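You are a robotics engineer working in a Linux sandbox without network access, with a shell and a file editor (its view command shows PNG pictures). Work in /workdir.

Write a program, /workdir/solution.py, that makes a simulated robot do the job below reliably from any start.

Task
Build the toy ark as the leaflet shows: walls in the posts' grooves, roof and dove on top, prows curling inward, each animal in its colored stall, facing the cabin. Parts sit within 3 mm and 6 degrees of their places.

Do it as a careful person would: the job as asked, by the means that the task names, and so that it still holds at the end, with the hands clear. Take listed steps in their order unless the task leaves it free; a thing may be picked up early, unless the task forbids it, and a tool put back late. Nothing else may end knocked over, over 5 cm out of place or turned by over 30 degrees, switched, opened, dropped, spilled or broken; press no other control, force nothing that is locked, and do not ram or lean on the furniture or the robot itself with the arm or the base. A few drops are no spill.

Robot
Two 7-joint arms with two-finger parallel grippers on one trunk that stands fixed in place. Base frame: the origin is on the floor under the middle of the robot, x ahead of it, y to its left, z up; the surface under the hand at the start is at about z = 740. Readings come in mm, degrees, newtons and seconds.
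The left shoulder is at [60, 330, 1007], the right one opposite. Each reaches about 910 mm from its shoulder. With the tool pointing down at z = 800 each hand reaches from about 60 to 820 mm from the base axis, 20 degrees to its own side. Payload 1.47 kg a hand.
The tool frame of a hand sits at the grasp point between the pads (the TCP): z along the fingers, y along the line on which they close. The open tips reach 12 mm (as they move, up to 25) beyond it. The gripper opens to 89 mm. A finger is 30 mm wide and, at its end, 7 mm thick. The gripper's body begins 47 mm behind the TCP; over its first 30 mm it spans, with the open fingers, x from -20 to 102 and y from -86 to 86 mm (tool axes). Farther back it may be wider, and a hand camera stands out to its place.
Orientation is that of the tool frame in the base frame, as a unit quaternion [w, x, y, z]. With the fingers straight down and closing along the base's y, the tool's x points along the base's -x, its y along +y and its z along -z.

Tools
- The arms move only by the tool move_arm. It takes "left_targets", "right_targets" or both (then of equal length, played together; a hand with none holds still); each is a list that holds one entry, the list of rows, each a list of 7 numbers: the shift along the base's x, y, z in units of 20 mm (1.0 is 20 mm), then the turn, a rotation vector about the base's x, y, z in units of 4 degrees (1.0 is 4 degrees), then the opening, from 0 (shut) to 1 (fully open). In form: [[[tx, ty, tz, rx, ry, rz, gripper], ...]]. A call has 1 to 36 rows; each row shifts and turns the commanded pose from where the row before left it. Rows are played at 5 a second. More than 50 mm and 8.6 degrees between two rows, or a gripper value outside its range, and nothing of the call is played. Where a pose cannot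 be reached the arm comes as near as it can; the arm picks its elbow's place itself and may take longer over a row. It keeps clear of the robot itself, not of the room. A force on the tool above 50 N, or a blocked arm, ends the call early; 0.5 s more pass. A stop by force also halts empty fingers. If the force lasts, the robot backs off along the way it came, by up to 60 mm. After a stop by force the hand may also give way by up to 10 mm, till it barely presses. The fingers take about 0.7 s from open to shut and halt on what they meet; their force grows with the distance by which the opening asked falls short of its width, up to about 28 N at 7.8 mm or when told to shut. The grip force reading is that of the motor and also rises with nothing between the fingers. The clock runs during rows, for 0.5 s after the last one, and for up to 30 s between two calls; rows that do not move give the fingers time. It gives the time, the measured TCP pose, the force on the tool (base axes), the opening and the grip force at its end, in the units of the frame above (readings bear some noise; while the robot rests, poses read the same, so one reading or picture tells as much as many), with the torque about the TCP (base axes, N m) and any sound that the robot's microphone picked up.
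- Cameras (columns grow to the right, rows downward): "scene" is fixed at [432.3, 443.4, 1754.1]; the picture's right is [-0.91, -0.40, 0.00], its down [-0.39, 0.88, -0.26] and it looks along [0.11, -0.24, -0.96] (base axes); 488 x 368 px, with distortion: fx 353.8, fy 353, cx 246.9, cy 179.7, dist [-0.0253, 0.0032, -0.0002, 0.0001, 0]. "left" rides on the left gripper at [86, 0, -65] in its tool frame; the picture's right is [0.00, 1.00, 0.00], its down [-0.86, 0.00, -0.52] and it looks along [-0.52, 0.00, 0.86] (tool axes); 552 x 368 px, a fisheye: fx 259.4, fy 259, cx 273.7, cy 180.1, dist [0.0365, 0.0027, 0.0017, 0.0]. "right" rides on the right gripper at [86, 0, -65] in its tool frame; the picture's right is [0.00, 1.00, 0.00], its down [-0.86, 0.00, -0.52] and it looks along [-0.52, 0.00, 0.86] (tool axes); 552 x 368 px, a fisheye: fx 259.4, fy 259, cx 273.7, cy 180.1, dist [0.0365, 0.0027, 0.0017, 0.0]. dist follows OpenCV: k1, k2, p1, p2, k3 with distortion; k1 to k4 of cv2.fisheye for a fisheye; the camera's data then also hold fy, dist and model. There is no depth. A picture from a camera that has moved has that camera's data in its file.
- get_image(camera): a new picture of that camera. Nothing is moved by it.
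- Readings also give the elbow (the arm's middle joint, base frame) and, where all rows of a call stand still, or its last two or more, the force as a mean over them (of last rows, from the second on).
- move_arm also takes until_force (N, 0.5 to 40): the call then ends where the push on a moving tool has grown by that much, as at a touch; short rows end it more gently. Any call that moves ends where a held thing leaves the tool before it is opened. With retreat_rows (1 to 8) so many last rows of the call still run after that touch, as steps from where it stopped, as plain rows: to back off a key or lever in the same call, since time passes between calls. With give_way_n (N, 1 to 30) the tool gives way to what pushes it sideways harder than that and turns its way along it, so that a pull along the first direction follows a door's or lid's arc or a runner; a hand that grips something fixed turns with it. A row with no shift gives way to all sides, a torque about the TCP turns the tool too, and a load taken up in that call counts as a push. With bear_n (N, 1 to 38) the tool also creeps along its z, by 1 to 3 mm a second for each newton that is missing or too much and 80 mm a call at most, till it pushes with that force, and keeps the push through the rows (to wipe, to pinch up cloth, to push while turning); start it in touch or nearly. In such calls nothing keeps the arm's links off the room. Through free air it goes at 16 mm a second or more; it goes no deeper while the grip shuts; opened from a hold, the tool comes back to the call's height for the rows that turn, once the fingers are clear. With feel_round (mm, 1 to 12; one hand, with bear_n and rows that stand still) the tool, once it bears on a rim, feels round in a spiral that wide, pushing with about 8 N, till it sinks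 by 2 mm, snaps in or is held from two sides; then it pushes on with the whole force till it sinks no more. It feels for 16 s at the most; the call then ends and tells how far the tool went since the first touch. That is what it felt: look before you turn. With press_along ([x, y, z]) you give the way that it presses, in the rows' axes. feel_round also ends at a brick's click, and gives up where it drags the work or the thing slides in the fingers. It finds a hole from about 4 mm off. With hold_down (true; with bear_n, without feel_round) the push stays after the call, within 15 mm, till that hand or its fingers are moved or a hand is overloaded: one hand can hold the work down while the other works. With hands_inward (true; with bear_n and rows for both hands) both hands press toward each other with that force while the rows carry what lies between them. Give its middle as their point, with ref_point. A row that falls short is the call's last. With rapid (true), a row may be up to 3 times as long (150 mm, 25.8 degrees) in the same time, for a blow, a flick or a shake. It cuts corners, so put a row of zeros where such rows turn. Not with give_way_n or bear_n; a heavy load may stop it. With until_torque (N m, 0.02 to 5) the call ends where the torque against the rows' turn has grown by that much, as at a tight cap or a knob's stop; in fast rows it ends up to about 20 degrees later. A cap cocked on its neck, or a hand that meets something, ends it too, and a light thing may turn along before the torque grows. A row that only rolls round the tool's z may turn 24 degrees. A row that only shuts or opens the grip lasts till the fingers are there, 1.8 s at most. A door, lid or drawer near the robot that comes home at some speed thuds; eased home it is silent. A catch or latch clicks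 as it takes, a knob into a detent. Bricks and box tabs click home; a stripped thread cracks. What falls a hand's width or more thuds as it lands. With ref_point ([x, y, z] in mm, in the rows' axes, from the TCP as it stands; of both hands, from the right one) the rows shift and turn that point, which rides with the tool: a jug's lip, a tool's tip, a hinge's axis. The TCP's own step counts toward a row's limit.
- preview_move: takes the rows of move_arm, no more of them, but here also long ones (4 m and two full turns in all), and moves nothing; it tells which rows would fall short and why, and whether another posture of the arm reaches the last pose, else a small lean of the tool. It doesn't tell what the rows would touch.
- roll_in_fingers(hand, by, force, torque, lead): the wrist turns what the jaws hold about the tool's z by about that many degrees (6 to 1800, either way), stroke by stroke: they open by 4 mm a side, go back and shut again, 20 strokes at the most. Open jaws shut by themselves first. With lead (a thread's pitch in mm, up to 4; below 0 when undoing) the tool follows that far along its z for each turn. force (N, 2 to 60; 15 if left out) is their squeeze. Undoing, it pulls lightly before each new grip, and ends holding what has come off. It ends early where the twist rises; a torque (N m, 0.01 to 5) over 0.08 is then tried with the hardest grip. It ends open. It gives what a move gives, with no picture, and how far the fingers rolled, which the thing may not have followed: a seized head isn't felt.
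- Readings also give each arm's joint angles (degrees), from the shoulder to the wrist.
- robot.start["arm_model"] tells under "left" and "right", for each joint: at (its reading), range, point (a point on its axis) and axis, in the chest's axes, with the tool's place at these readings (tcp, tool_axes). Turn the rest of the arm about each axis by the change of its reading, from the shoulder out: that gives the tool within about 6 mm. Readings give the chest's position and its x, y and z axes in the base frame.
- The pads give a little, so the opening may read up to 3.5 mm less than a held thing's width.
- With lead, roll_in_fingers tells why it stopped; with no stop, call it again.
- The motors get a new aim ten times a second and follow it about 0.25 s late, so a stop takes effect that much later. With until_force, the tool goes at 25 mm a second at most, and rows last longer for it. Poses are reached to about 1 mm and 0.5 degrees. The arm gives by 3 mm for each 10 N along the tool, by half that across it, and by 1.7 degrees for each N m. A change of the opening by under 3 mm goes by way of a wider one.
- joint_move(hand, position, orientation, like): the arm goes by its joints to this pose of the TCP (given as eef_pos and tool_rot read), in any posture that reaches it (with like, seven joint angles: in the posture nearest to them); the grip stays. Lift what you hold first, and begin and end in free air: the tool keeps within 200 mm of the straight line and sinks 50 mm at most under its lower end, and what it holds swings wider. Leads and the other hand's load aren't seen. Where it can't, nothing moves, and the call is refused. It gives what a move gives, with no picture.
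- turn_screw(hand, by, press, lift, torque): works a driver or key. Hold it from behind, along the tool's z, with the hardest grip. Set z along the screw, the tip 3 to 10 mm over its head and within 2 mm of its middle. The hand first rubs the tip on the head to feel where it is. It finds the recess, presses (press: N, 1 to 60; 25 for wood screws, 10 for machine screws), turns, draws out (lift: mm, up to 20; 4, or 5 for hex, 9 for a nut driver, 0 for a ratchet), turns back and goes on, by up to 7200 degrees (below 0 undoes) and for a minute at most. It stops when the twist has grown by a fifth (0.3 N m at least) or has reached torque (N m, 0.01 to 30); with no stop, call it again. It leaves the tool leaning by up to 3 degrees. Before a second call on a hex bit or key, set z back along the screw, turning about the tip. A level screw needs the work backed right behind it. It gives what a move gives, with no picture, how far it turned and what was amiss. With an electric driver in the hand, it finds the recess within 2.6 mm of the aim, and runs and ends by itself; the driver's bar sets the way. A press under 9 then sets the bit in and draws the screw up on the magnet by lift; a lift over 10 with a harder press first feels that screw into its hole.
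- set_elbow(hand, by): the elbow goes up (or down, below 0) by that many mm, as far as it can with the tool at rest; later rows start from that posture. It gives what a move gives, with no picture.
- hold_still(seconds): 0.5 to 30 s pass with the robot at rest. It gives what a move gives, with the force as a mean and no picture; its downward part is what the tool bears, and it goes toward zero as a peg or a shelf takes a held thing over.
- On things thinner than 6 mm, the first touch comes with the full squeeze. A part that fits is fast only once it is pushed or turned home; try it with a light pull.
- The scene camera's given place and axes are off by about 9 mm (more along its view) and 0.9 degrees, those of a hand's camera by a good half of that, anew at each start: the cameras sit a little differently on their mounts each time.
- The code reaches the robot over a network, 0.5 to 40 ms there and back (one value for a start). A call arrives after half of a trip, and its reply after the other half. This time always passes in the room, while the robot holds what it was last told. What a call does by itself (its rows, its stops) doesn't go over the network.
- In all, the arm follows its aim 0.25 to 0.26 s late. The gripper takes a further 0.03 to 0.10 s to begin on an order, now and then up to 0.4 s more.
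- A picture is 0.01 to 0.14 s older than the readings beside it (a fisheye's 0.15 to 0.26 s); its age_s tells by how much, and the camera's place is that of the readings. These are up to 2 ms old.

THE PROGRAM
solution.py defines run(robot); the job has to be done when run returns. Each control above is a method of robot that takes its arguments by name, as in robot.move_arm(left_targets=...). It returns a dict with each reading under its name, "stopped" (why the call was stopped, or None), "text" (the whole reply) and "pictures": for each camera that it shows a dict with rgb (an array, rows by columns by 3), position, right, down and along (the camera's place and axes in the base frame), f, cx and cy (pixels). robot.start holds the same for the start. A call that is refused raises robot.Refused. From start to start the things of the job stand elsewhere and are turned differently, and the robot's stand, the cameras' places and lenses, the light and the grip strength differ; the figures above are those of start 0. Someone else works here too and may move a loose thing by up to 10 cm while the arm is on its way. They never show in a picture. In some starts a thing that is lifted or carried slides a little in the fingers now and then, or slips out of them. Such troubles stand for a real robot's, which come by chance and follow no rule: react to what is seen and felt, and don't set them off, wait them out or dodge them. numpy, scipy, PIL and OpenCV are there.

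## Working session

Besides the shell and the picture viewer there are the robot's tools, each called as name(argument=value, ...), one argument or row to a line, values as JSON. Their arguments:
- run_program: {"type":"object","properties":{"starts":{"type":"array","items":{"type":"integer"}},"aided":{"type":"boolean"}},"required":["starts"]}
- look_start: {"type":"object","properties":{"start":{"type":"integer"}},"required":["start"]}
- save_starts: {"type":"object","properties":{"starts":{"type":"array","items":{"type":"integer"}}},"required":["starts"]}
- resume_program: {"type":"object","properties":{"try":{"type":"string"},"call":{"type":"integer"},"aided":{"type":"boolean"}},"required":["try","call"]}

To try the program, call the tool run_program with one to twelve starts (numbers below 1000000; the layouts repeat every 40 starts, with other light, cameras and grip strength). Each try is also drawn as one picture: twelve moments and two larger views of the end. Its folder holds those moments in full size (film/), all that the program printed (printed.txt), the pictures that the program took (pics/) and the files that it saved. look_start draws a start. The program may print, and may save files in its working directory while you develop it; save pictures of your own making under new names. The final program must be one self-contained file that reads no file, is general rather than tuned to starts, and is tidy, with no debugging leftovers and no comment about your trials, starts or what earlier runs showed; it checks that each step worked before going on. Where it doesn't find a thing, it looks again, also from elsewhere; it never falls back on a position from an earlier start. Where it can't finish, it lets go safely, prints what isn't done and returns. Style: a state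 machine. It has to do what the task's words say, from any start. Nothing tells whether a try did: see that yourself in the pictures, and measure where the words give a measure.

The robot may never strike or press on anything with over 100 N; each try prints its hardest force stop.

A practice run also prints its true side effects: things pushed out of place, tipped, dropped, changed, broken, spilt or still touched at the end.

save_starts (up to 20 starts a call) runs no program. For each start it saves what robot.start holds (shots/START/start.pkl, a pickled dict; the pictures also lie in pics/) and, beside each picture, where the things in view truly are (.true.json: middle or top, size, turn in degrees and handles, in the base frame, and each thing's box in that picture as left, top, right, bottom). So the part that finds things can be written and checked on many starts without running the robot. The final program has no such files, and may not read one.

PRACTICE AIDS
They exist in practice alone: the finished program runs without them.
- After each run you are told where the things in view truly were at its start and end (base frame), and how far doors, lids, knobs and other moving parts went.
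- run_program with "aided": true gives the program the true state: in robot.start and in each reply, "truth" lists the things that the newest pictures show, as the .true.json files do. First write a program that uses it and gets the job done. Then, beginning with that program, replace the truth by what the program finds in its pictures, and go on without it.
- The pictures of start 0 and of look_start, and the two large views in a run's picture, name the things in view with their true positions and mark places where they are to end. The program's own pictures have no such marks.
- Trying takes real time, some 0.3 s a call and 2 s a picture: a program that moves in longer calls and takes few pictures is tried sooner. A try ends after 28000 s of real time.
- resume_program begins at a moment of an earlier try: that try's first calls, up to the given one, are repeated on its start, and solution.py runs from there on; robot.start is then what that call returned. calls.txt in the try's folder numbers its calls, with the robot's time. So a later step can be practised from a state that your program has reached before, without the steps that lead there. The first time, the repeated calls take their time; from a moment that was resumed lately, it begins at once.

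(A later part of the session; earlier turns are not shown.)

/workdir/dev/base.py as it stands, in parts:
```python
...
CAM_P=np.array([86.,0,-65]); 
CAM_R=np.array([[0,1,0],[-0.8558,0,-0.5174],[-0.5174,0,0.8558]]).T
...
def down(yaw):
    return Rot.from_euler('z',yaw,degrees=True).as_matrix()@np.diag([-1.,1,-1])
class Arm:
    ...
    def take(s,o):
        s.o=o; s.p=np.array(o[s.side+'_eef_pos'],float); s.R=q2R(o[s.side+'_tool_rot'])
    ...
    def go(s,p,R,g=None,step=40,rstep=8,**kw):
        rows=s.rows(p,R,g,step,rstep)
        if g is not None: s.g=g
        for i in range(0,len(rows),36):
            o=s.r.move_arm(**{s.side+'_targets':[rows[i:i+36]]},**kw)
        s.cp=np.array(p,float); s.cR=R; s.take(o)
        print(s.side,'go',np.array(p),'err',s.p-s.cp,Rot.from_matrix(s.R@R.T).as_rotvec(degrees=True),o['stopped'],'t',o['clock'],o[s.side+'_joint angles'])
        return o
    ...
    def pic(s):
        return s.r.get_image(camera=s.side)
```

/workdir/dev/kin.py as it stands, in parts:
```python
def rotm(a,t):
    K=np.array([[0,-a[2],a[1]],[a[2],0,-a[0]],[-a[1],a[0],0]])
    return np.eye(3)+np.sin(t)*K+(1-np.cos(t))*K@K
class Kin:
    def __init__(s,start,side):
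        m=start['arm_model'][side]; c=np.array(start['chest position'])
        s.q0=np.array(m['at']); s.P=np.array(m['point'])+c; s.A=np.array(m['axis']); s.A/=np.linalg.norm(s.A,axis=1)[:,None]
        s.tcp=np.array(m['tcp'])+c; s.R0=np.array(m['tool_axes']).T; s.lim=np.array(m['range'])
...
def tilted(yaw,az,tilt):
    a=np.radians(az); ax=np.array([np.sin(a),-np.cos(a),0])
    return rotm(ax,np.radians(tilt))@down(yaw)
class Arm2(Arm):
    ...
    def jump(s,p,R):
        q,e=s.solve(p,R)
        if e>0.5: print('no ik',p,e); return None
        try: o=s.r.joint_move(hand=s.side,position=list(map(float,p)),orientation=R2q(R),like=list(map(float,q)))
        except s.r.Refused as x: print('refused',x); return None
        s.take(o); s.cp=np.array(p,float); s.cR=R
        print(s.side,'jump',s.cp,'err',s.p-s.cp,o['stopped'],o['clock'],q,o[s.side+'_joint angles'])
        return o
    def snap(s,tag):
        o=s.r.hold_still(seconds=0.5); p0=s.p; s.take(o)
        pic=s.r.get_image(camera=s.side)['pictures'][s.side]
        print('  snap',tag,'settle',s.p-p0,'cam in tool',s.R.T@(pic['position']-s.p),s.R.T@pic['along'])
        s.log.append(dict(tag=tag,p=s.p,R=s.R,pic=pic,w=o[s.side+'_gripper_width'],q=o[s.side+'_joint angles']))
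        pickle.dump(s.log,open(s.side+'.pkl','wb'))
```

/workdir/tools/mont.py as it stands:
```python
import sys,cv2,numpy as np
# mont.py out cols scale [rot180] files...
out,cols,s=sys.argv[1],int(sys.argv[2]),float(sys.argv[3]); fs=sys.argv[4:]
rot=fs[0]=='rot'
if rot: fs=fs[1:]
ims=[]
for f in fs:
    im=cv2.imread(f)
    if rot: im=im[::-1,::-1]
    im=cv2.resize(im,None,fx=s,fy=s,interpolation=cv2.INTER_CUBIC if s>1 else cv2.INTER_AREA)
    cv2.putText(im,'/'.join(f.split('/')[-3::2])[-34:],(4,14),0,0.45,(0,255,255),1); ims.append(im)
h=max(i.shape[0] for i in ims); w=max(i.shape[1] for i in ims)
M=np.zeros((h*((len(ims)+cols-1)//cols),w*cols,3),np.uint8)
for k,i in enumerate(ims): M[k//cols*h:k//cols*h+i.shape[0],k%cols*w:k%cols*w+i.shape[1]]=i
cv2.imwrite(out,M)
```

View /workdir/view/a.png

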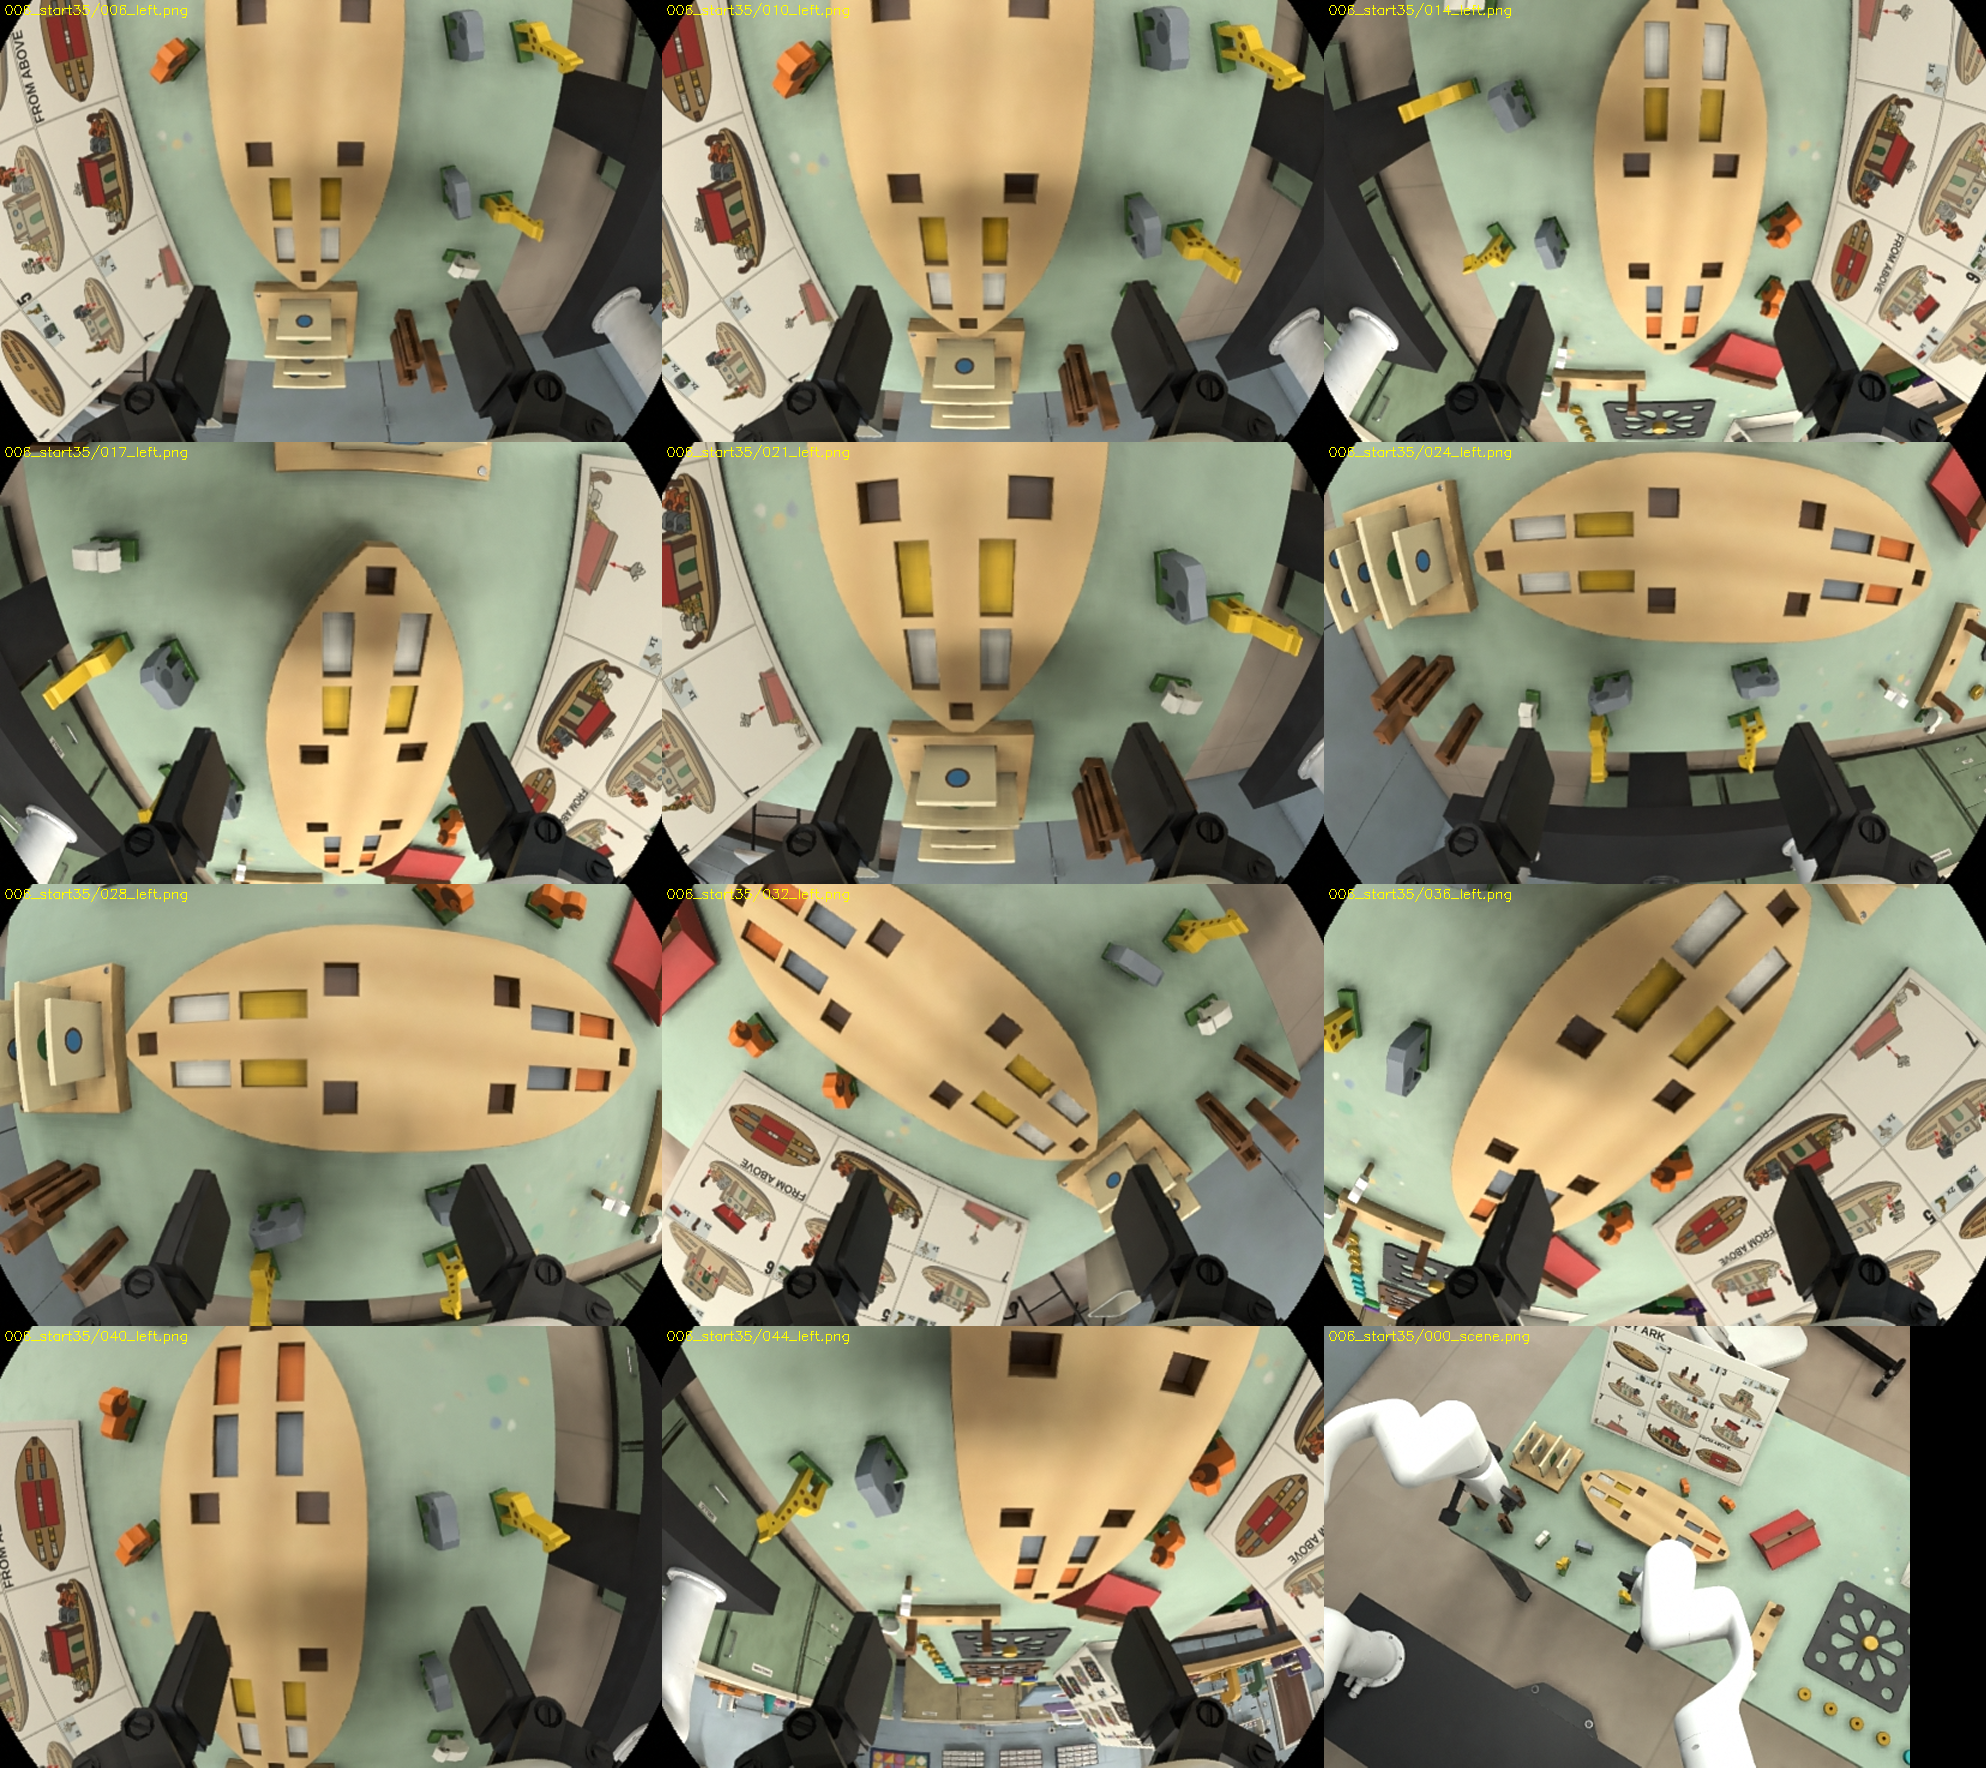

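```bash
cd /workdir && cat > dev/cam.py <<'E'
class View:
    def __init__(s,pic,corr=None):
        s.rgb=pic['rgb']; s.pic=pic
        s.R0=np.column_stack([pic['right'],pic['down'],pic['along']]); u,_,v=np.linalg.svd(s.R0); s.R0=u@v
        s.c0=np.array(pic['position'],float)
        s.f=np.array([pic['f'],pic['fy']]); s.c=np.array([pic['cx'],pic['cy']]); s.k=np.array(pic['dist']); s.fish=pic['model']=='fisheye'
        s.set(np.zeros(6) if corr is None else corr)
    def set(s,x):
        s.pos=s.c0+s.R0@x[:3]; s.R=s.R0@Rot.from_rotvec(x[3:6],degrees=True).as_matrix()
    def proj(s,P):
        q=(np.asarray(P)-s.pos)@s.R
        r=np.hypot(q[...,0],q[...,1])+1e-9
        if s.fish:
            t=np.arctan2(r,q[...,2]); t2=t*t; d=t*(1+t2*(s.k[0]+t2*(s.k[1]+t2*(s.k[2]+t2*s.k[3]))))
        else:
            t=r/q[...,2]; d=t*(1+t*t*(s.k[0]+t*t*s.k[1]))
        return q[...,:2]*(d/r)[...,None]*s.f+s.c
    def ray(s,uv):
        m=(np.asarray(uv,float)-s.c)/s.f; d=np.hypot(m[...,0],m[...,1])+1e-9; t=d.copy()
        for _ in range(8):
            t2=t*t; t=d/(1+t2*(s.k[0]+t2*(s.k[1]+t2*(s.k[2]+t2*s.k[3]))))
        return np.concatenate([m*(np.sin(t)/d)[...,None],np.cos(t)[...,None]],-1)@s.R.T
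    def plane(s,o,a,b,ra,rb,res):
        A,B=np.meshgrid(np.arange(ra[0],ra[1]+1e-6,res),np.arange(rb[1],rb[0]-1e-6,-res))
        uv=s.proj(np.asarray(o)+A[...,None]*np.asarray(a)+B[...,None]*np.asarray(b)).astype('f4')
        return cv2.remap(s.rgb,uv[...,0],uv[...,1],cv2.INTER_CUBIC)
def grid(im,ra,rb,res,step=10):
    im=im.copy(); ov=im.copy()
    for a in np.arange(np.ceil(ra[0]/step)*step,ra[1]+.01,step):
        x=int(round((a-ra[0])/res)); cv2.line(ov,(x,0),(x,im.shape[0]),(0,255,255),1); cv2.putText(im,'%d'%a,(x+1,10),0,0.35,(0,0,255),1);cv2.putText(ov,'%d'%a,(x+1,10),0,0.35,(0,0,255),1)
    for b in np.arange(np.ceil(rb[0]/step)*step,rb[1]+.01,step):
        y=int(round((rb[1]-b)/res)); cv2.line(ov,(0,y),(im.shape[1],y),(0,255,255),1); cv2.putText(im,'%d'%b,(1,y-1),0,0.35,(0,0,255),1);cv2.putText(ov,'%d'%b,(1,y-1),0,0.35,(0,0,255),1)
    return cv2.addWeighted(im,0.7,ov,0.3,0)
def save(fn,rgb): cv2.imwrite(fn,np.ascontiguousarray(rgb[...,::-1]))
def Rz(d): return rotm([0,0,1],np.radians(d))
E
cat dev/base.py dev/kin.py dev/cam.py > dev/lib.py; cat > /tmp/t.py <<'E'
import sys; sys.path.insert(0,'/workdir/dev')
from lib import *
L=pickle.load(open('/workdir/runs/006_start35/left.pkl','rb'))
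R=Rz(-91); ims=[]
for i in (6,5):
    v=View(L[i]['pic']); ims.append(grid(v.plane([664,-46,794],R[:,0],R[:,1],(-210,210),(-80,80),0.22),(-210,210),(-80,80),0.22))
save('/workdir/view/a.png',np.vstack(ims))
E
python3 /tmp/t.py
```

```text
(no output)
```

View /workdir/view/a.png

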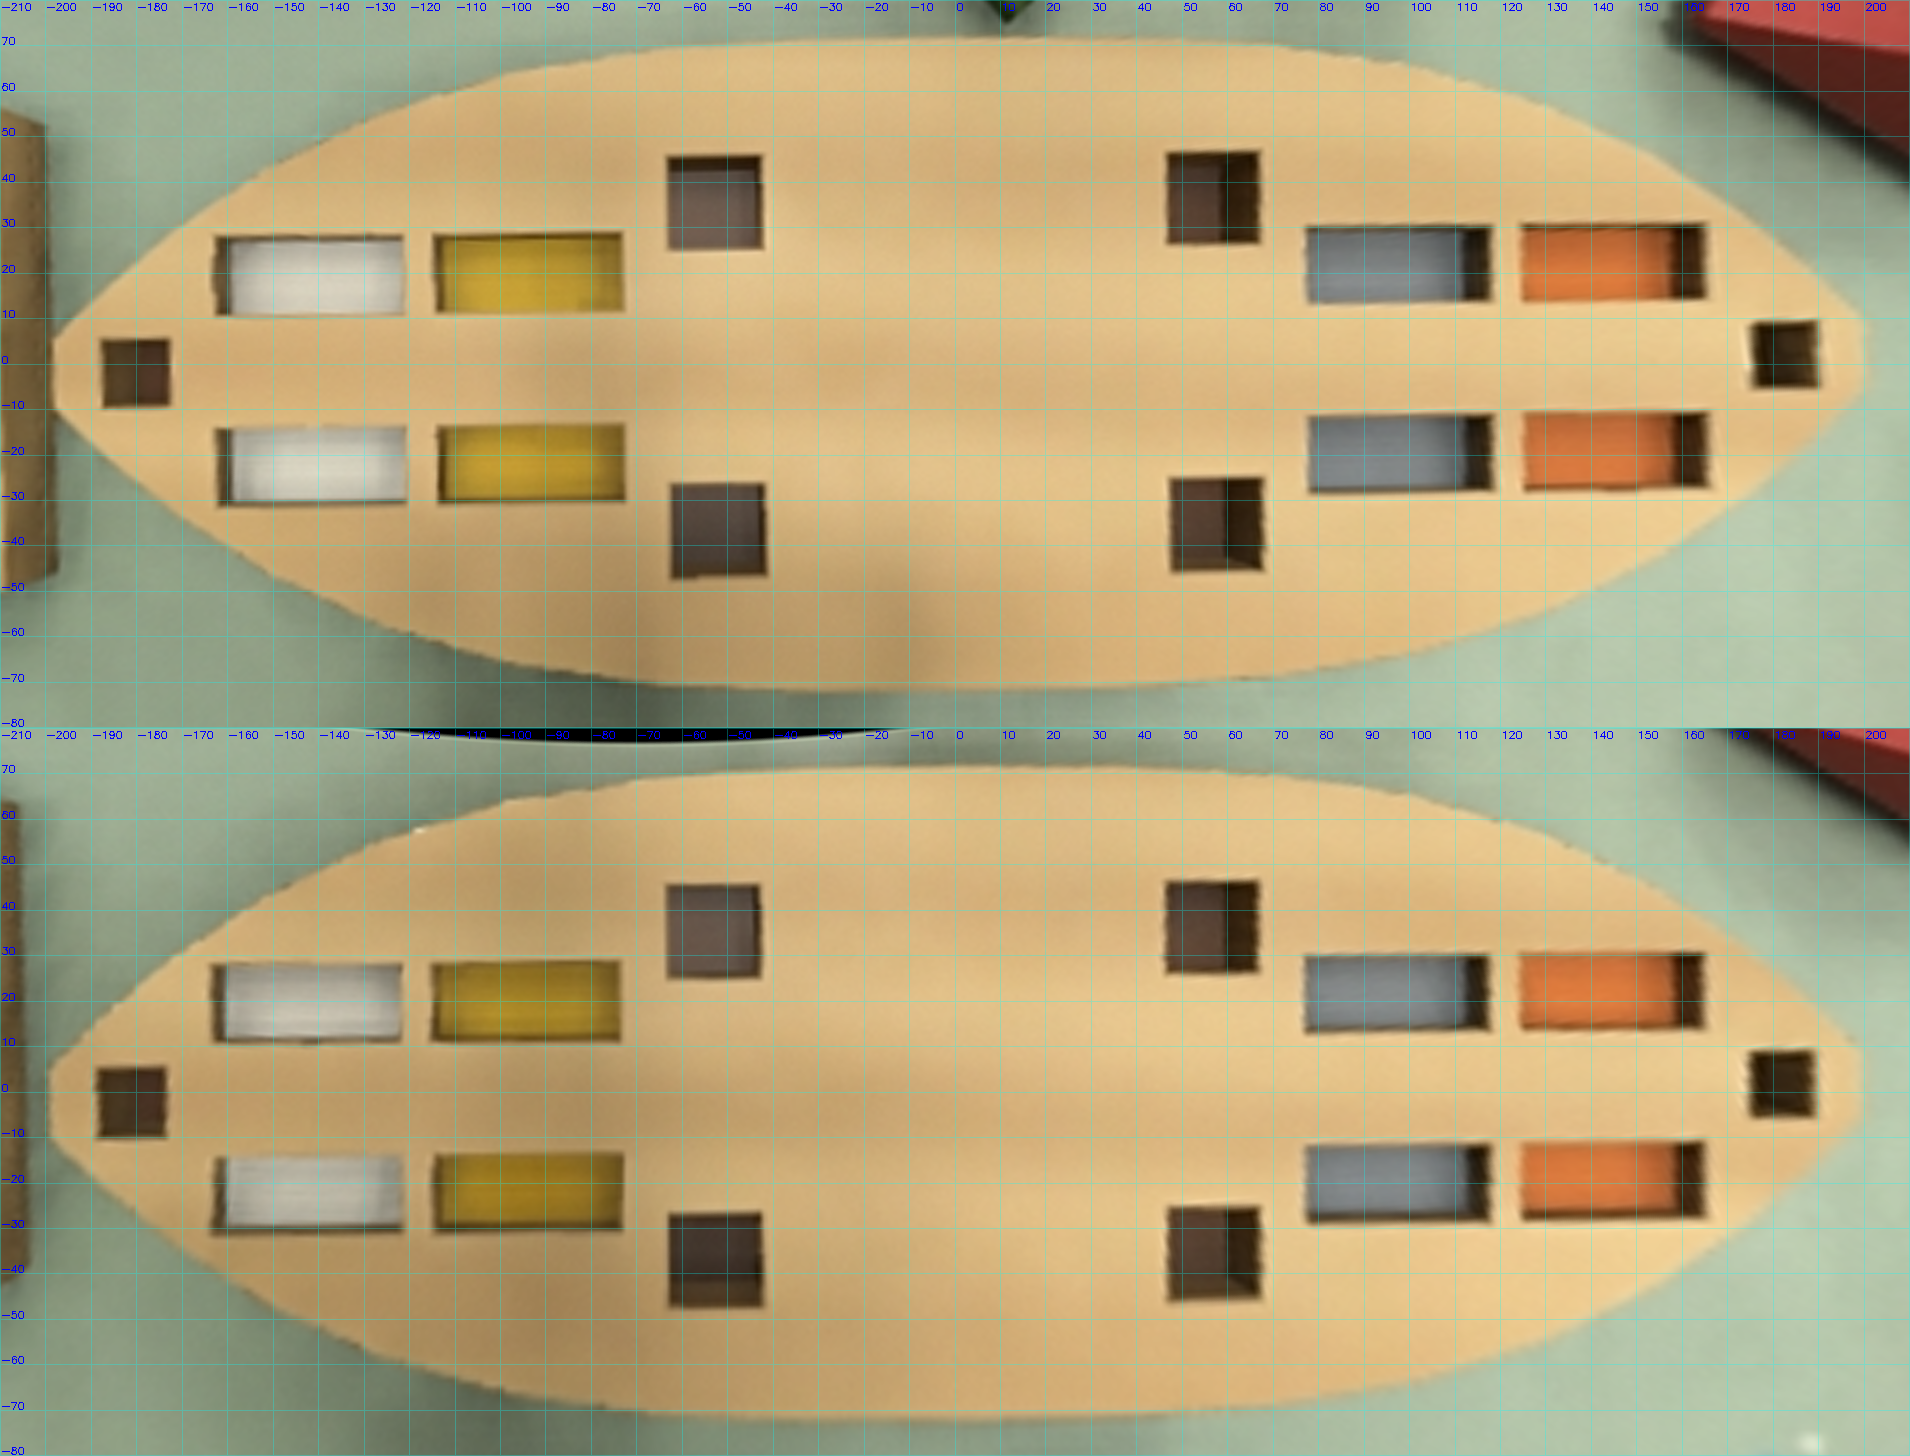

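```bash
cd /workdir && cat > dev/ba.py <<'E'
import sys; sys.path.insert(0,'/workdir/dev')
from lib import *
from scipy.optimize import least_squares
from scipy.ndimage import map_coordinates
G0=np.array([55,36,21,96,143,21,41,17,182,15.])
def rects(g):
    r=[(a*g[0],b*g[1],g[2],g[2]) for a in(-1,1) for b in(-1,1)]
    r+=[(a*x,b*g[5],g[6],g[7]) for a in(-1,1) for b in(-1,1) for x in (g[3],g[4])]
    r+=[(a*g[8],0,g[9],g[9]) for a in(-1,1)]
    return r
def samples(g):
    P=[];N=[]
    for x,y,l,w in rects(g):
        for t in np.linspace(-.3,.3,4):
            for s in(-1,1):
                P+=[(x+t*l,y+s*w/2,0),(x+s*l/2,y+t*w,0)];N+=[(0,s,0),(s,0,0)]
    return np.array(P),np.array(N,float)
def measure(v,P,N,rng):
    T=np.cross(N,[0,0,1.]); uv=v.proj(P); t=v.proj(P+T*.5)-uv; n=np.stack([-t[:,1],t[:,0]],1); n/=np.linalg.norm(n,axis=1)[:,None]
    o=v.proj(P+N*.5)-uv; n*=np.sign((o*n).sum(1))[:,None]
    s=np.arange(-rng-1,rng+1.01,.25); q=uv[:,None]+s[None,:,None]*n[:,None]
    im=cv2.remap(v.rgb.astype('f4'),q[...,0].astype('f4'),q[...,1].astype('f4'),cv2.INTER_CUBIC)
    d=np.linalg.norm(im[:,4:]-im[:,:-4],axis=2); s=s[2:-2]
    k=d[:,1:-1].argmax(1)+1; i=np.arange(len(k)); a,b,c=d[i,k-1],d[i,k],d[i,k+1]
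    off=s[k]+.25*np.clip(.5*(a-c)/(a-2*b+c-1e-9),-1,1)
    ok=(b>20)&(np.abs(off)<rng)&(uv[:,0]>5)&(uv[:,0]<546)&(uv[:,1]>5)&(uv[:,1]<362)&(im[:,-1,0]>110)&(np.linalg.norm(t,axis=1)>.3)
    return uv+off[:,None]*n,n,ok
def calib(run,H,mode='pic',geo=False,intr=False,verbose=True,sides=('left','right')):
    V=[]
    for k,side in enumerate(('left','right')):
        if side not in sides: continue
        for e in pickle.load(open(f'/workdir/runs/{run}/{side}.pkl','rb')):
            if e['tag']!='hull': continue
            pic=dict(e['pic'])
            if mode=='tcp':
                R=e['R']@CAM_R; pic.update(position=e['p']+e['R']@CAM_P,right=R[:,0],down=R[:,1],along=R[:,2])
            v=View(pic); v.h=k; V.append(v)
    x=np.r_[H,np.zeros(12),G0,np.zeros(8)]
    free=np.r_[np.ones(16),np.full(10,geo),np.full(8,intr)].astype(bool)
    def setup(x):
        for v in V:
            v.set(x[4+6*v.h:10+6*v.h]); i=x[26+4*v.h:30+4*v.h]
            v.f=np.array([v.pic['f'],v.pic['fy']])+i[0]; v.c=np.array([v.pic['cx'],v.pic['cy']])+i[1:3]; v.k=np.array(v.pic['dist'])+[i[3]/100,0,0,0]
        P,N=samples(x[16:26]); R=Rz(x[3]); return P@R.T+x[:3],N@R.T
    for rng in (7,5,3,2,2):
        P,N=setup(x); M=[measure(v,P,N,rng) for v in V]
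        def res(y,split=False):
            z=x.copy(); z[free]=y; P,N=setup(z)
            r=[((v.proj(P)-m)*n).sum(1)[ok] for v,(m,n,ok) in zip(V,M)]
            return r if split else np.concatenate(r+[z[4:16]*.01,z[26:]*.01])
        x[free]=least_squares(res,x[free],loss='cauchy',f_scale=.3*rng/2).x
    r=res(x[free],True)
    if verbose: print(run,mode,'hull',x[:4],'\n L',x[4:10],'R',x[10:16],'\n geo',x[16:26],'intr',x[26:],'\n mad',np.array([np.median(np.abs(a))*1.48 for a in r]),np.median(np.abs(np.concatenate(r)))*1.48)
    return x
if __name__=='__main__':
  for run,H in (('006_start35',[664,-46,794,-91]),('006_start26',[684,38,794,84])):
    for mode in('pic','tcp'):
        calib(run,H,mode,True)
    calib(run,H,'pic',True,True)
E
time python3 dev/ba.py
```

```text
006_start35 pic hull [664.3  -45.61 793.59 -91.33] 
 L [-4.58 -2.11 -0.29 -0.11  0.21  1.  ] R [-3.65 -5.68 -3.07 -0.2   0.16  0.27] 
 geo [ 55.16  36.06  20.59  96.24 144.32  20.98  41.27  17.39 182.45  14.86] intr [0. 0. 0. 0. 0. 0. 0. 0.] 
 mad [0.31 0.65 0.35 0.33 0.46 0.27 0.53 0.62 0.79 0.94 0.75 0.33 0.29 0.57 0.28 0.27 0.3  0.28 0.37 0.34 1.1  0.6 ] 0.4167086407299097
006_start35 tcp hull [664.   -45.63 793.59 -90.97] 
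 L [-4.22 -1.88 -0.59 -0.05  0.17  0.68] R [-3.77 -6.02 -3.12 -0.25  0.21  0.01] 
 geo [ 54.99  35.98  20.52  95.97 143.91  20.94  41.15  17.3  181.94  14.81] intr [0. 0. 0. 0. 0. 0. 0. 0.] 
 mad [0.33 0.31 0.32 0.27 0.51 0.25 0.31 0.22 0.35 0.28 0.35 0.27 0.31 0.29 0.47 0.5  0.24 0.31 0.29 0.28 0.28 0.4 ] 0.3062471657117403
006_start35 pic hull [664.3  -45.57 793.59 -91.33] 
 L [-4.87 -2.21  0.85  0.43 -1.06  0.87] R [-4.01 -5.56 -2.87 -0.12 -0.52  0.21] 
 geo [ 55.19  36.05  20.63  96.28 144.39  21.    41.3   17.4  182.54  14.83] intr [-1.01 -6.01 -2.41 -0.23 -0.61 -3.49 -0.2   0.28] 
 mad [0.31 0.57 0.37 0.39 0.4  0.28 0.49 0.46 0.55 0.48 0.7  0.39 0.28 0.48 0.31 0.36 0.33 0.29 0.28 0.32 0.86 0.55] 0.39375173200261954
006_start26 pic hull [683.25  37.21 795.82  84.34] 
 L [  1.5    0.3  -11.6    0.1    0.5    0.04] R [ 1.99  1.46 14.35 -0.39 -0.18 -0.11] 
 geo [ 54.6   35.69  20.51  95.27 142.95  20.8   40.93  17.21 180.72  14.81] intr [0. 0. 0. 0. 0. 0. 0. 0.] 
 mad [0.38 0.4  0.42 0.54 0.41 0.27 0.43 0.31 0.3  0.58 0.32 0.49 0.41 0.39 0.58 0.62 0.27 0.44 0.31 0.45 0.6  0.52] 0.39482872628572163
006_start26 tcp hull [683.9   37.62 793.28  84.4 ] 
 L [  1.56  -0.22 -12.15   0.21   0.44   0.06] R [ 2.02  0.88 14.48 -0.25 -0.23 -0.17] 
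 geo [ 55.01  36.01  20.68  96.03 144.05  20.99  41.3   17.37 182.18  14.98] intr [0. 0. 0. 0. 0. 0. 0. 0.] 
 mad [0.26 0.27 0.28 0.43 0.31 0.46 0.33 0.26 0.27 0.31 0.31 0.49 0.36 0.39 0.34 0.29 0.27 0.33 0.24 0.41 0.33 0.41] 0.3210779432716154
006_start26 pic hull [683.29  37.22 795.67  84.33] 
 L [  1.2    0.4  -13.29  -0.14   0.19   0.05] R [ 1.63  1.51 13.59 -0.58 -0.74 -0.14] 
 geo [ 54.61  35.73  20.48  95.26 142.91  20.82  40.9   17.22 180.67  14.79] intr [ 1.83 -1.67  1.18 -0.11  1.11 -2.9   0.91 -0.17] 
 mad [0.32 0.33 0.4  0.45 0.31 0.26 0.44 0.3  0.27 0.61 0.31 0.41 0.39 0.38 0.55 0.7  0.3  0.4  0.27 0.39 0.57 0.53] 0.36466193933586355
real	0m36.701s
user	0m57.396s
sys	0m0.358s
```

```bash
cd /workdir && cat > dev/e4.py <<'E'
def run(robot):
    T=robot.start['truth']; H=np.array([t for t in T if t['name']=='ark hull'][0]['centre']); 
    A={s:Arm2(robot,s) for s in ('left','right')}; L,R=A['left'],A['right']
    def park(a): a.jump([420,a.sg*400,1050],down(180))
    def still(a,g,n=1):
        o=robot.move_arm(**{a.side+'_targets':[[[0,0,0,0,0,0,g]]*n]}); a.g=g; a.take(o); return o
    park(L); park(R)
    # finger depth by touch on the deck
    L.jump([H[0]-10,H[1]+20,850],tilted(90,0,0))
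    for g in (1,.75,.5,.3,.15,0):
        still(L,g)
        L.go([H[0]-10,H[1]+20,824],down(90))
        o=robot.move_arm(left_targets=[[[0,0,-.1,0,0,0,g]]*14],until_force=2); L.take(o)
        print('touch',g,o['left_gripper_width'],L.p,o['left_force'],o['stopped'])
        o=robot.hold_still(seconds=.5); L.take(o); print('   then',L.p,o['left_force'])
        L.cp=L.p.copy(); L.go([H[0]-10,H[1]+20,835],down(90))
    print(o['text'])
    still(L,1); L.go(L.cp+[0,0,80],L.cR); park(L)
    def view(v,h,dist=135,dz=-25):
        c=np.array([500,v.sg*dist,1120+dz]); z=np.array([0,-v.sg,0.]); y=np.array([0,0,-1.]); x=np.cross(y,z)
        Rt=np.column_stack([x,y,z])@CAM_R.T
        return v.jump(c-Rt@CAM_P,Rt)
    def show(h,v,tag,yaws=(0,45,90,180),bottom=True,dist=135,dz=-25):
        h.jump([500,0,1120],down(180)); view(v,h,dist,dz)
        for y in yaws:
            h.go([500,0,1120],down(180+h.sg*y)) if y<170 else (h.go([500,0,1120],down(180)),h.go([500,0,1120],down(180-h.sg*90)))
            v.snap(tag); h.take(robot.hold_still(seconds=.5)); v.log[-1].update(hp=h.p,hR=h.R,hw=h.o[h.side+'_gripper_width']); pickle.dump(v.log,open(v.side+'.pkl','wb'))
            print('   force',h.o[h.side+'_force'],h.o[h.side+'_gripper_width'],h.o[h.side+'_gripper_force'])
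        if bottom:
            h.go([500,h.sg*30,1120],down(180)); h.go([500,h.sg*30,1120],tilted(180,-h.sg*90,55))
            v.snap(tag); h.take(robot.hold_still(seconds=.5)); v.log[-1].update(hp=h.p,hR=h.R,hw=h.o[h.side+'_gripper_width']); pickle.dump(v.log,open(v.side+'.pkl','wb'))
            h.go([500,h.sg*30,1120],down(180))
        v.go(v.cp+[0,v.sg*150,0],v.cR)
    def fetch(h,v,tag,p,Rg,g=.5,**kw):
        still(h,g); p=np.array(p,float)
        h.jump(p+[0,0,110],Rg); h.go(p+[0,0,20],Rg); h.go(p,Rg,step=10); o=still(h,0); print(tag,'grip',o[h.side+'_gripper_width'],o[h.side+'_gripper_force'],o[h.side+'_force'])
        h.snap(tag+' held')
        h.go(p+[0,0,30],Rg,step=10); h.go(p+[0,0,140],Rg)
        show(h,v,tag,**kw)
        h.jump(p+[0,0,140],Rg); h.go(p+[0,0,25],Rg); o=h.go(p,Rg,step=4,until_force=4); still(h,g); h.cp=h.p.copy(); h.go(p+[0,0,140],Rg)
    mode=robot.start['left_eef_pos'][0]
    exec(PLAN)
PLAN='''
for g in (1,.5,.15):
    still(L,g); show(L,R,'grip',yaws=(0,90) if g<1 else (0,90,180),bottom=False,dist=175,dz=15)
fetch(L,R,'post',[464,282,828],down(65+90))
fetch(L,R,'endwall',[675,308,824],down(180),g=.3,yaws=(0,45,90))
fetch(L,R,'door',[675,346,824],down(180),g=.3,yaws=(0,90),dist=150)
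park(L); still(L,1)
fetch(R,L,'prow',[487,-299,826],down(-90),g=.4)
fetch(R,L,'dove',[551,-101,802],down(-53+180),g=.4)
fetch(R,L,'giraffe',[540,-43,836],down(123),g=.4)
fetch(R,L,'sheep',[476,-367,792],down(123),g=.4)
'''
E
cat dev/base.py dev/kin.py dev/e4.py > solution.py
```

```text
(no output)
```

run_program(
  starts=[26],
  aided=true,
)

```text
start 26: the program ran to its end; ended at 415 s after 345 calls; force stops 0; side effects: none; picture: runs/007_start26/film.png
truly, at the start (base frame, mm): ark hull middle [684.0, 38.0, 767.0], turned 84.0 degrees; grooved post middle [578.0, 398.0, 783.0], turned -63.0 degrees; grooved post middle [478.0, 391.0, 783.0], turned -7.0 degrees; grooved post middle [568.0, 444.0, 783.0], turned 5.0 degrees; grooved post middle [464.0, 282.0, 783.0], turned 65.0 degrees; door wall middle [675.0, 346.0, 782.0], turned 0.0 degrees; window wall middle [675.0, 422.0, 782.0], turned 0.0 degrees; end wall middle [675.0, 384.0, 782.0], turned 0.0 degrees; end wall middle [675.0, 308.0, 782.0], turned 0.0 degrees; ark roof middle [831.0, -304.0, 765.0], turned -74.0 degrees; curled prow middle [487.0, -299.0, 781.0], turned -90.0 degrees; curled prow middle [603.0, -299.0, 781.0], turned -90.0 degrees; wooden dove middle [551.0, -101.0, 765.0], turned -53.0 degrees; wooden sheep middle [804.0, 315.0, 759.0], turned -145.0 degrees; wooden sheep middle [476.0, -367.0, 759.0], turned -57.0 degrees; wooden giraffe middle [540.0, -43.0, 780.0], turned 123.0 degrees
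truly, at the end (base frame, mm): ark hull middle [684.0, 38.0, 767.0], turned 84.0 degrees; grooved post middle [578.0, 398.0, 783.0], turned -63.0 degrees; grooved post middle [478.0, 391.0, 783.0], turned -7.0 degrees; grooved post middle [568.0, 444.0, 783.0], turned 5.0 degrees; grooved post middle [465.0, 282.0, 783.0], turned 65.0 degrees; door wall middle [674.0, 346.0, 782.0], turned 0.0 degrees; window wall middle [675.0, 422.0, 782.0], turned 0.0 degrees; end wall middle [675.0, 384.0, 782.0], turned 0.0 degrees; end wall middle [676.0, 305.0, 782.0], turned 0.0 degrees; ark roof middle [831.0, -304.0, 765.0], turned -74.0 degrees; curled prow middle [487.0, -299.0, 781.0], turned -90.0 degrees; curled prow middle [603.0, -299.0, 781.0], turned -90.0 degrees; wooden dove middle [550.0, -101.0, 765.0], turned -53.0 degrees; wooden sheep middle [804.0, 315.0, 759.0], turned -145.0 degrees; wooden sheep middle [477.0, -368.0, 759.0], turned -57.0 degrees; wooden giraffe middle [539.0, -41.0, 780.0], turned 123.0 degrees
-0.1 -1.8] [0.21 0.15 0.13] None t 376.7 [-5.3, -7.2, 0.2, 131.2, 0.1, 56.1, 51.7]
right jump [ 500.    0. 1120.] err [0.3 0.3 0.1] None 378.6 [36.38 17.03  0.64 70.04 -0.19 92.93 36.99] [35.3, 17.3, 2.0, 69.5, -0.4, 93.4, 37.3]
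refused it found no way there; nothing moved
right go [ 500    0 1120] err [0.3 0.2 0. ] [ 0.    0.34 -0.23] None t 379.5 [35.2, 17.4, 2.1, 69.5, -0.4, 93.3, 37.4]
  snap sheep settle [ 0.  -0.3 -0.4] cam in tool [ 86.1    0.97 -65.7 ] [-0.52 -0.    0.86]
   force [0.7, 0.1, 0.6] 14.0 28.0
right go [ 500    0 1120] err [ 0.2  0.2 -0.7] [-0.11  0.04 -0.03] None t 383.3 [38.7, 17.1, -2.3, 70.0, 0.6, 92.9, 81.5]
  snap sheep settle [ 0.1 -0.1  0. ] cam in tool [ 86.     0.97 -65.7 ] [-0.52 -0.    0.86]
   force [0.2, 0.1, 0.0] 14.0 28.1
right go [ 500    0 1120] err [ 0.   0.2 -0.7] [-0.16  0.   -0.08] None t 387.1 [42.1, 17.2, -6.7, 70.1, 1.8, 92.9, 125.8]
  snap sheep settle [0. 0. 0.] cam in tool [ 86.     0.97 -65.8 ] [-0.52 -0.    0.86]
   force [0.4, 0.2, -0.5] 14.0 28.4
right go [ 500    0 1120] err [-0.2 -0.4  0. ] [-0.   -0.11  0.23] None t 392.2 [34.2, 16.8, 3.5, 70.4, -1.1, 92.7, 37.3]
right go [ 500    0 1120] err [0.  0.8 0. ] [-0.   -0.16  0.16] None t 395.1 [26.6, 17.4, 13.7, 70.0, -4.1, 92.9, -50.7]
  snap sheep settle [0. 0. 0.] cam in tool [ 86.     0.97 -65.7 ] [-0.52 -0.    0.86]
   force [-0.5, -0.1, -1.3] 14.0 27.6
right go [ 500  -30 1120] err [0.4 0.  0.4] [-0.   -0.11  0.11] None t 400.1 [30.5, 12.8, 4.6, 75.8, -1.0, 91.4, 34.8]
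right go [ 500  -30 1120] err [-0.3  0.   0.1] [ 0.03 -0.15  0.05] None t 402.1 [19.0, -4.6, -3.1, 112.9, 58.7, 66.7, -6.8]
  snap sheep settle [-0.1  0.   0. ] cam in tool [ 86.1    0.87 -65.8 ] [-0.52 -0.    0.86]
right go [ 500  -30 1120] err [ 0.8 -0.2  1.4] [ 0.    0.11 -0.11] None t 406.1 [29.0, 13.2, 6.4, 75.2, -1.4, 91.8, 35.2]
left go [ 420. 1000. 1050.] err [   2.4 -123.1    0.1] [-0.   -0.11 -0.23] None t 407.8 [-52.8, 54.5, -18.5, 21.4, 15.6, 105.0, -59.8]
right jump [ 476. -367.  932.] err [ 0.  -0.4  0.5] None 409.6 [ -5.38  -7.49   0.3  131.21   0.04  56.28  51.89] [-4.7, -7.5, -0.4, 131.1, 0.1, 56.5, 51.7]
right go [ 476. -367.  817.] err [ 0.3 -1.8  3.9] [ 0.1  -0.05  0.13] None t 410.8 [-4.8, 4.4, -0.6, 138.7, 0.3, 36.9, 51.3]
right go [ 476. -367.  792.] err [0.3 0.1 0.9] [0.05 0.1  0.18] None t 412.7 [-4.5, 8.4, -0.5, 139.5, 0.4, 32.1, 51.5]
right go [ 476. -367.  932.] err [-2.7 -0.8  0.1] [ 0.1  -0.05  0.13] None t 415.1 [-4.6, -7.9, -0.7, 131.7, 0.0, 56.3, 51.6]
```

```bash
cd /workdir && grep -E "touch|then|refused|no ik|grip |force" runs/007_start26/printed.txt | grep -v snap | cut -c1-200; python3 tools/mont.py view/a.png 4 0.9 $(ls runs/007_start26/pics/*_right.png | tail -n +2 | head -20)
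```

```text
touch 1 88.8 [674.6  57.8 806.4] [-0.6, -0.1, 0.5] stopped in row 11 (left hand): the force on the tool changed by as much as was asked; the commanded pose now lies on the row's line, as far along as 
   then [674.6  57.8 806.4] [-1.0, -0.5, 0.1]
touch 0.75 66.9 [673.2  57.5 813.6] [-0.1, 0.2, 0.4] stopped in row 7 (left hand): the force on the tool changed by as much as was asked; the commanded pose now lies on the row's line, as far along as
   then [673.3  57.5 813.6] [0.0, -0.4, -0.1]
touch 0.5 44.8 [674.1  58.4 817.6] [-1.0, 0.2, 0.3] stopped in row 5 (left hand): the force on the tool changed by as much as was asked; the commanded pose now lies on the row's line, as far along as 
   then [674.1  58.3 817.6] [0.0, -0.8, -0.7]
touch 0.3 27.0 [674.   57.4 819.1] [-0.2, -0.1, 0.6] stopped in row 4 (left hand): the force on the tool changed by as much as was asked; the commanded pose now lies on the row's line, as far along as
   then [674.   57.4 819.1] [0.2, 0.0, -1.2]
touch 0.15 12.6 [674.7  59.6 819.1] [0.8, 0.7, 0.8] stopped in row 4 (left hand): the force on the tool changed by as much as was asked; the commanded pose now lies on the row's line, as far along as 
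   then [674.2  58.5 819.2] [-0.6, 0.1, 0.0]
touch 0 0.0 [673.7  59.  818.3] [0.6, 0.3, -0.8] stopped in row 5 (left hand): the force on the tool changed by as much as was asked; the commanded pose now lies on the row's line, as far along as the
   then [673.6  58.9 818.3] [0.3, 0.6, 0.7]
left_force: [0.3, 0.6, 0.7]
left_mean force: [0.25, -0.01, 0.1]
left_gripper_force: 22.7
right_force: [1.0, 0.9, 0.2]
right_mean force: [0.11, -0.33, 0.14]
right_gripper_force: 0.0
refused it found no way there; nothing moved
   force [0.5, -0.1, 0.3] 88.8 0.1
   force [0.0, -0.4, 0.7] 88.8 0.1
   force [-0.5, -0.4, 0.0] 88.8 0.1
refused it found no way there; nothing moved
   force [0.1, 0.2, -0.3] 43.8 0.0
   force [-0.2, -0.1, -0.9] 43.8 0.1
refused it found no way there; nothing moved
   force [-0.5, 0.3, 0.0] 13.0 0.0
   force [0.3, 0.5, 0.0] 13.0 0.0
post grip 20.1 28.2 [0.3, -0.5, 0.3]
refused it found no way there; nothing moved
   force [0.5, -0.2, -0.2] 20.1 28.2
   force [0.3, 0.5, 0.1] 20.1 27.9
   force [0.0, -0.3, -0.1] 20.1 28.3
   force [-0.9, -0.1, -0.4] 20.1 27.6
endwall grip 5.8 26.9 [-0.6, -0.7, -0.3]
refused it found no way there; nothing moved
   force [-0.7, 0.3, -0.3] 5.8 27.3
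   force [0.5, 0.2, 0.5] 5.8 27.2
   force [0.3, 0.0, 0.2] 5.8 26.7
door grip 5.9 27.0 [0.6, 0.1, -0.2]
refused it found no way there; nothing moved
   force [0.6, -0.2, -0.5] 5.9 27.3
   force [0.0, 0.2, 1.1] 5.9 27.4
left go [675. 346. 824.] err [-0.4  0.7  0.7] [ 0.11 -0.    0.23] stopped in row 7 (left hand): the force on the tool changed by as much as was asked; the commanded pose now lies on the row's line, as
prow grip 14.1 27.9 [0.1, 0.1, -0.3]
refused it found no way there; nothing moved
   force [-0.7, 0.2, 0.0] 14.1 28.0
   force [-0.3, 0.2, -0.4] 14.1 27.7
   force [-0.3, 0.7, -0.8] 14.1 28.2
   force [-0.6, -0.4, -0.5] 14.1 27.7
dove grip 12.0 28.0 [0.5, 0.2, 0.4]
refused it found no way there; nothing moved
   force [0.3, -1.7, -0.9] 12.0 27.8
   force [-0.8, -0.3, -0.2] 12.0 27.5
   force [-0.5, -0.6, -0.2] 12.0 28.2
   force [0.1, -0.4, -0.4] 12.0 28.1
giraffe grip 14.0 28.3 [0.0, 0.1, 0.5]
refused it found no way there; nothing moved
   force [-0.9, -0.2, -0.1] 14.0 28.1
   force [-1.5, 0.3, -0.4] 14.0 28.3
   force [0.2, -0.3, -0.4] 14.0 28.1
   force [0.5, -0.6, -0.2] 14.0 27.8
sheep grip 14.0 27.8 [-0.5, -0.4, -0.8]
refused it found no way there; nothing moved
   force [0.7, 0.1, 0.6] 14.0 28.0
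   force [0.2, 0.1, 0.0] 14.0 28.1
   force [0.4, 0.2, -0.5] 14.0 28.4
   force [-0.5, -0.1, -1.3] 14.0 27.6
```

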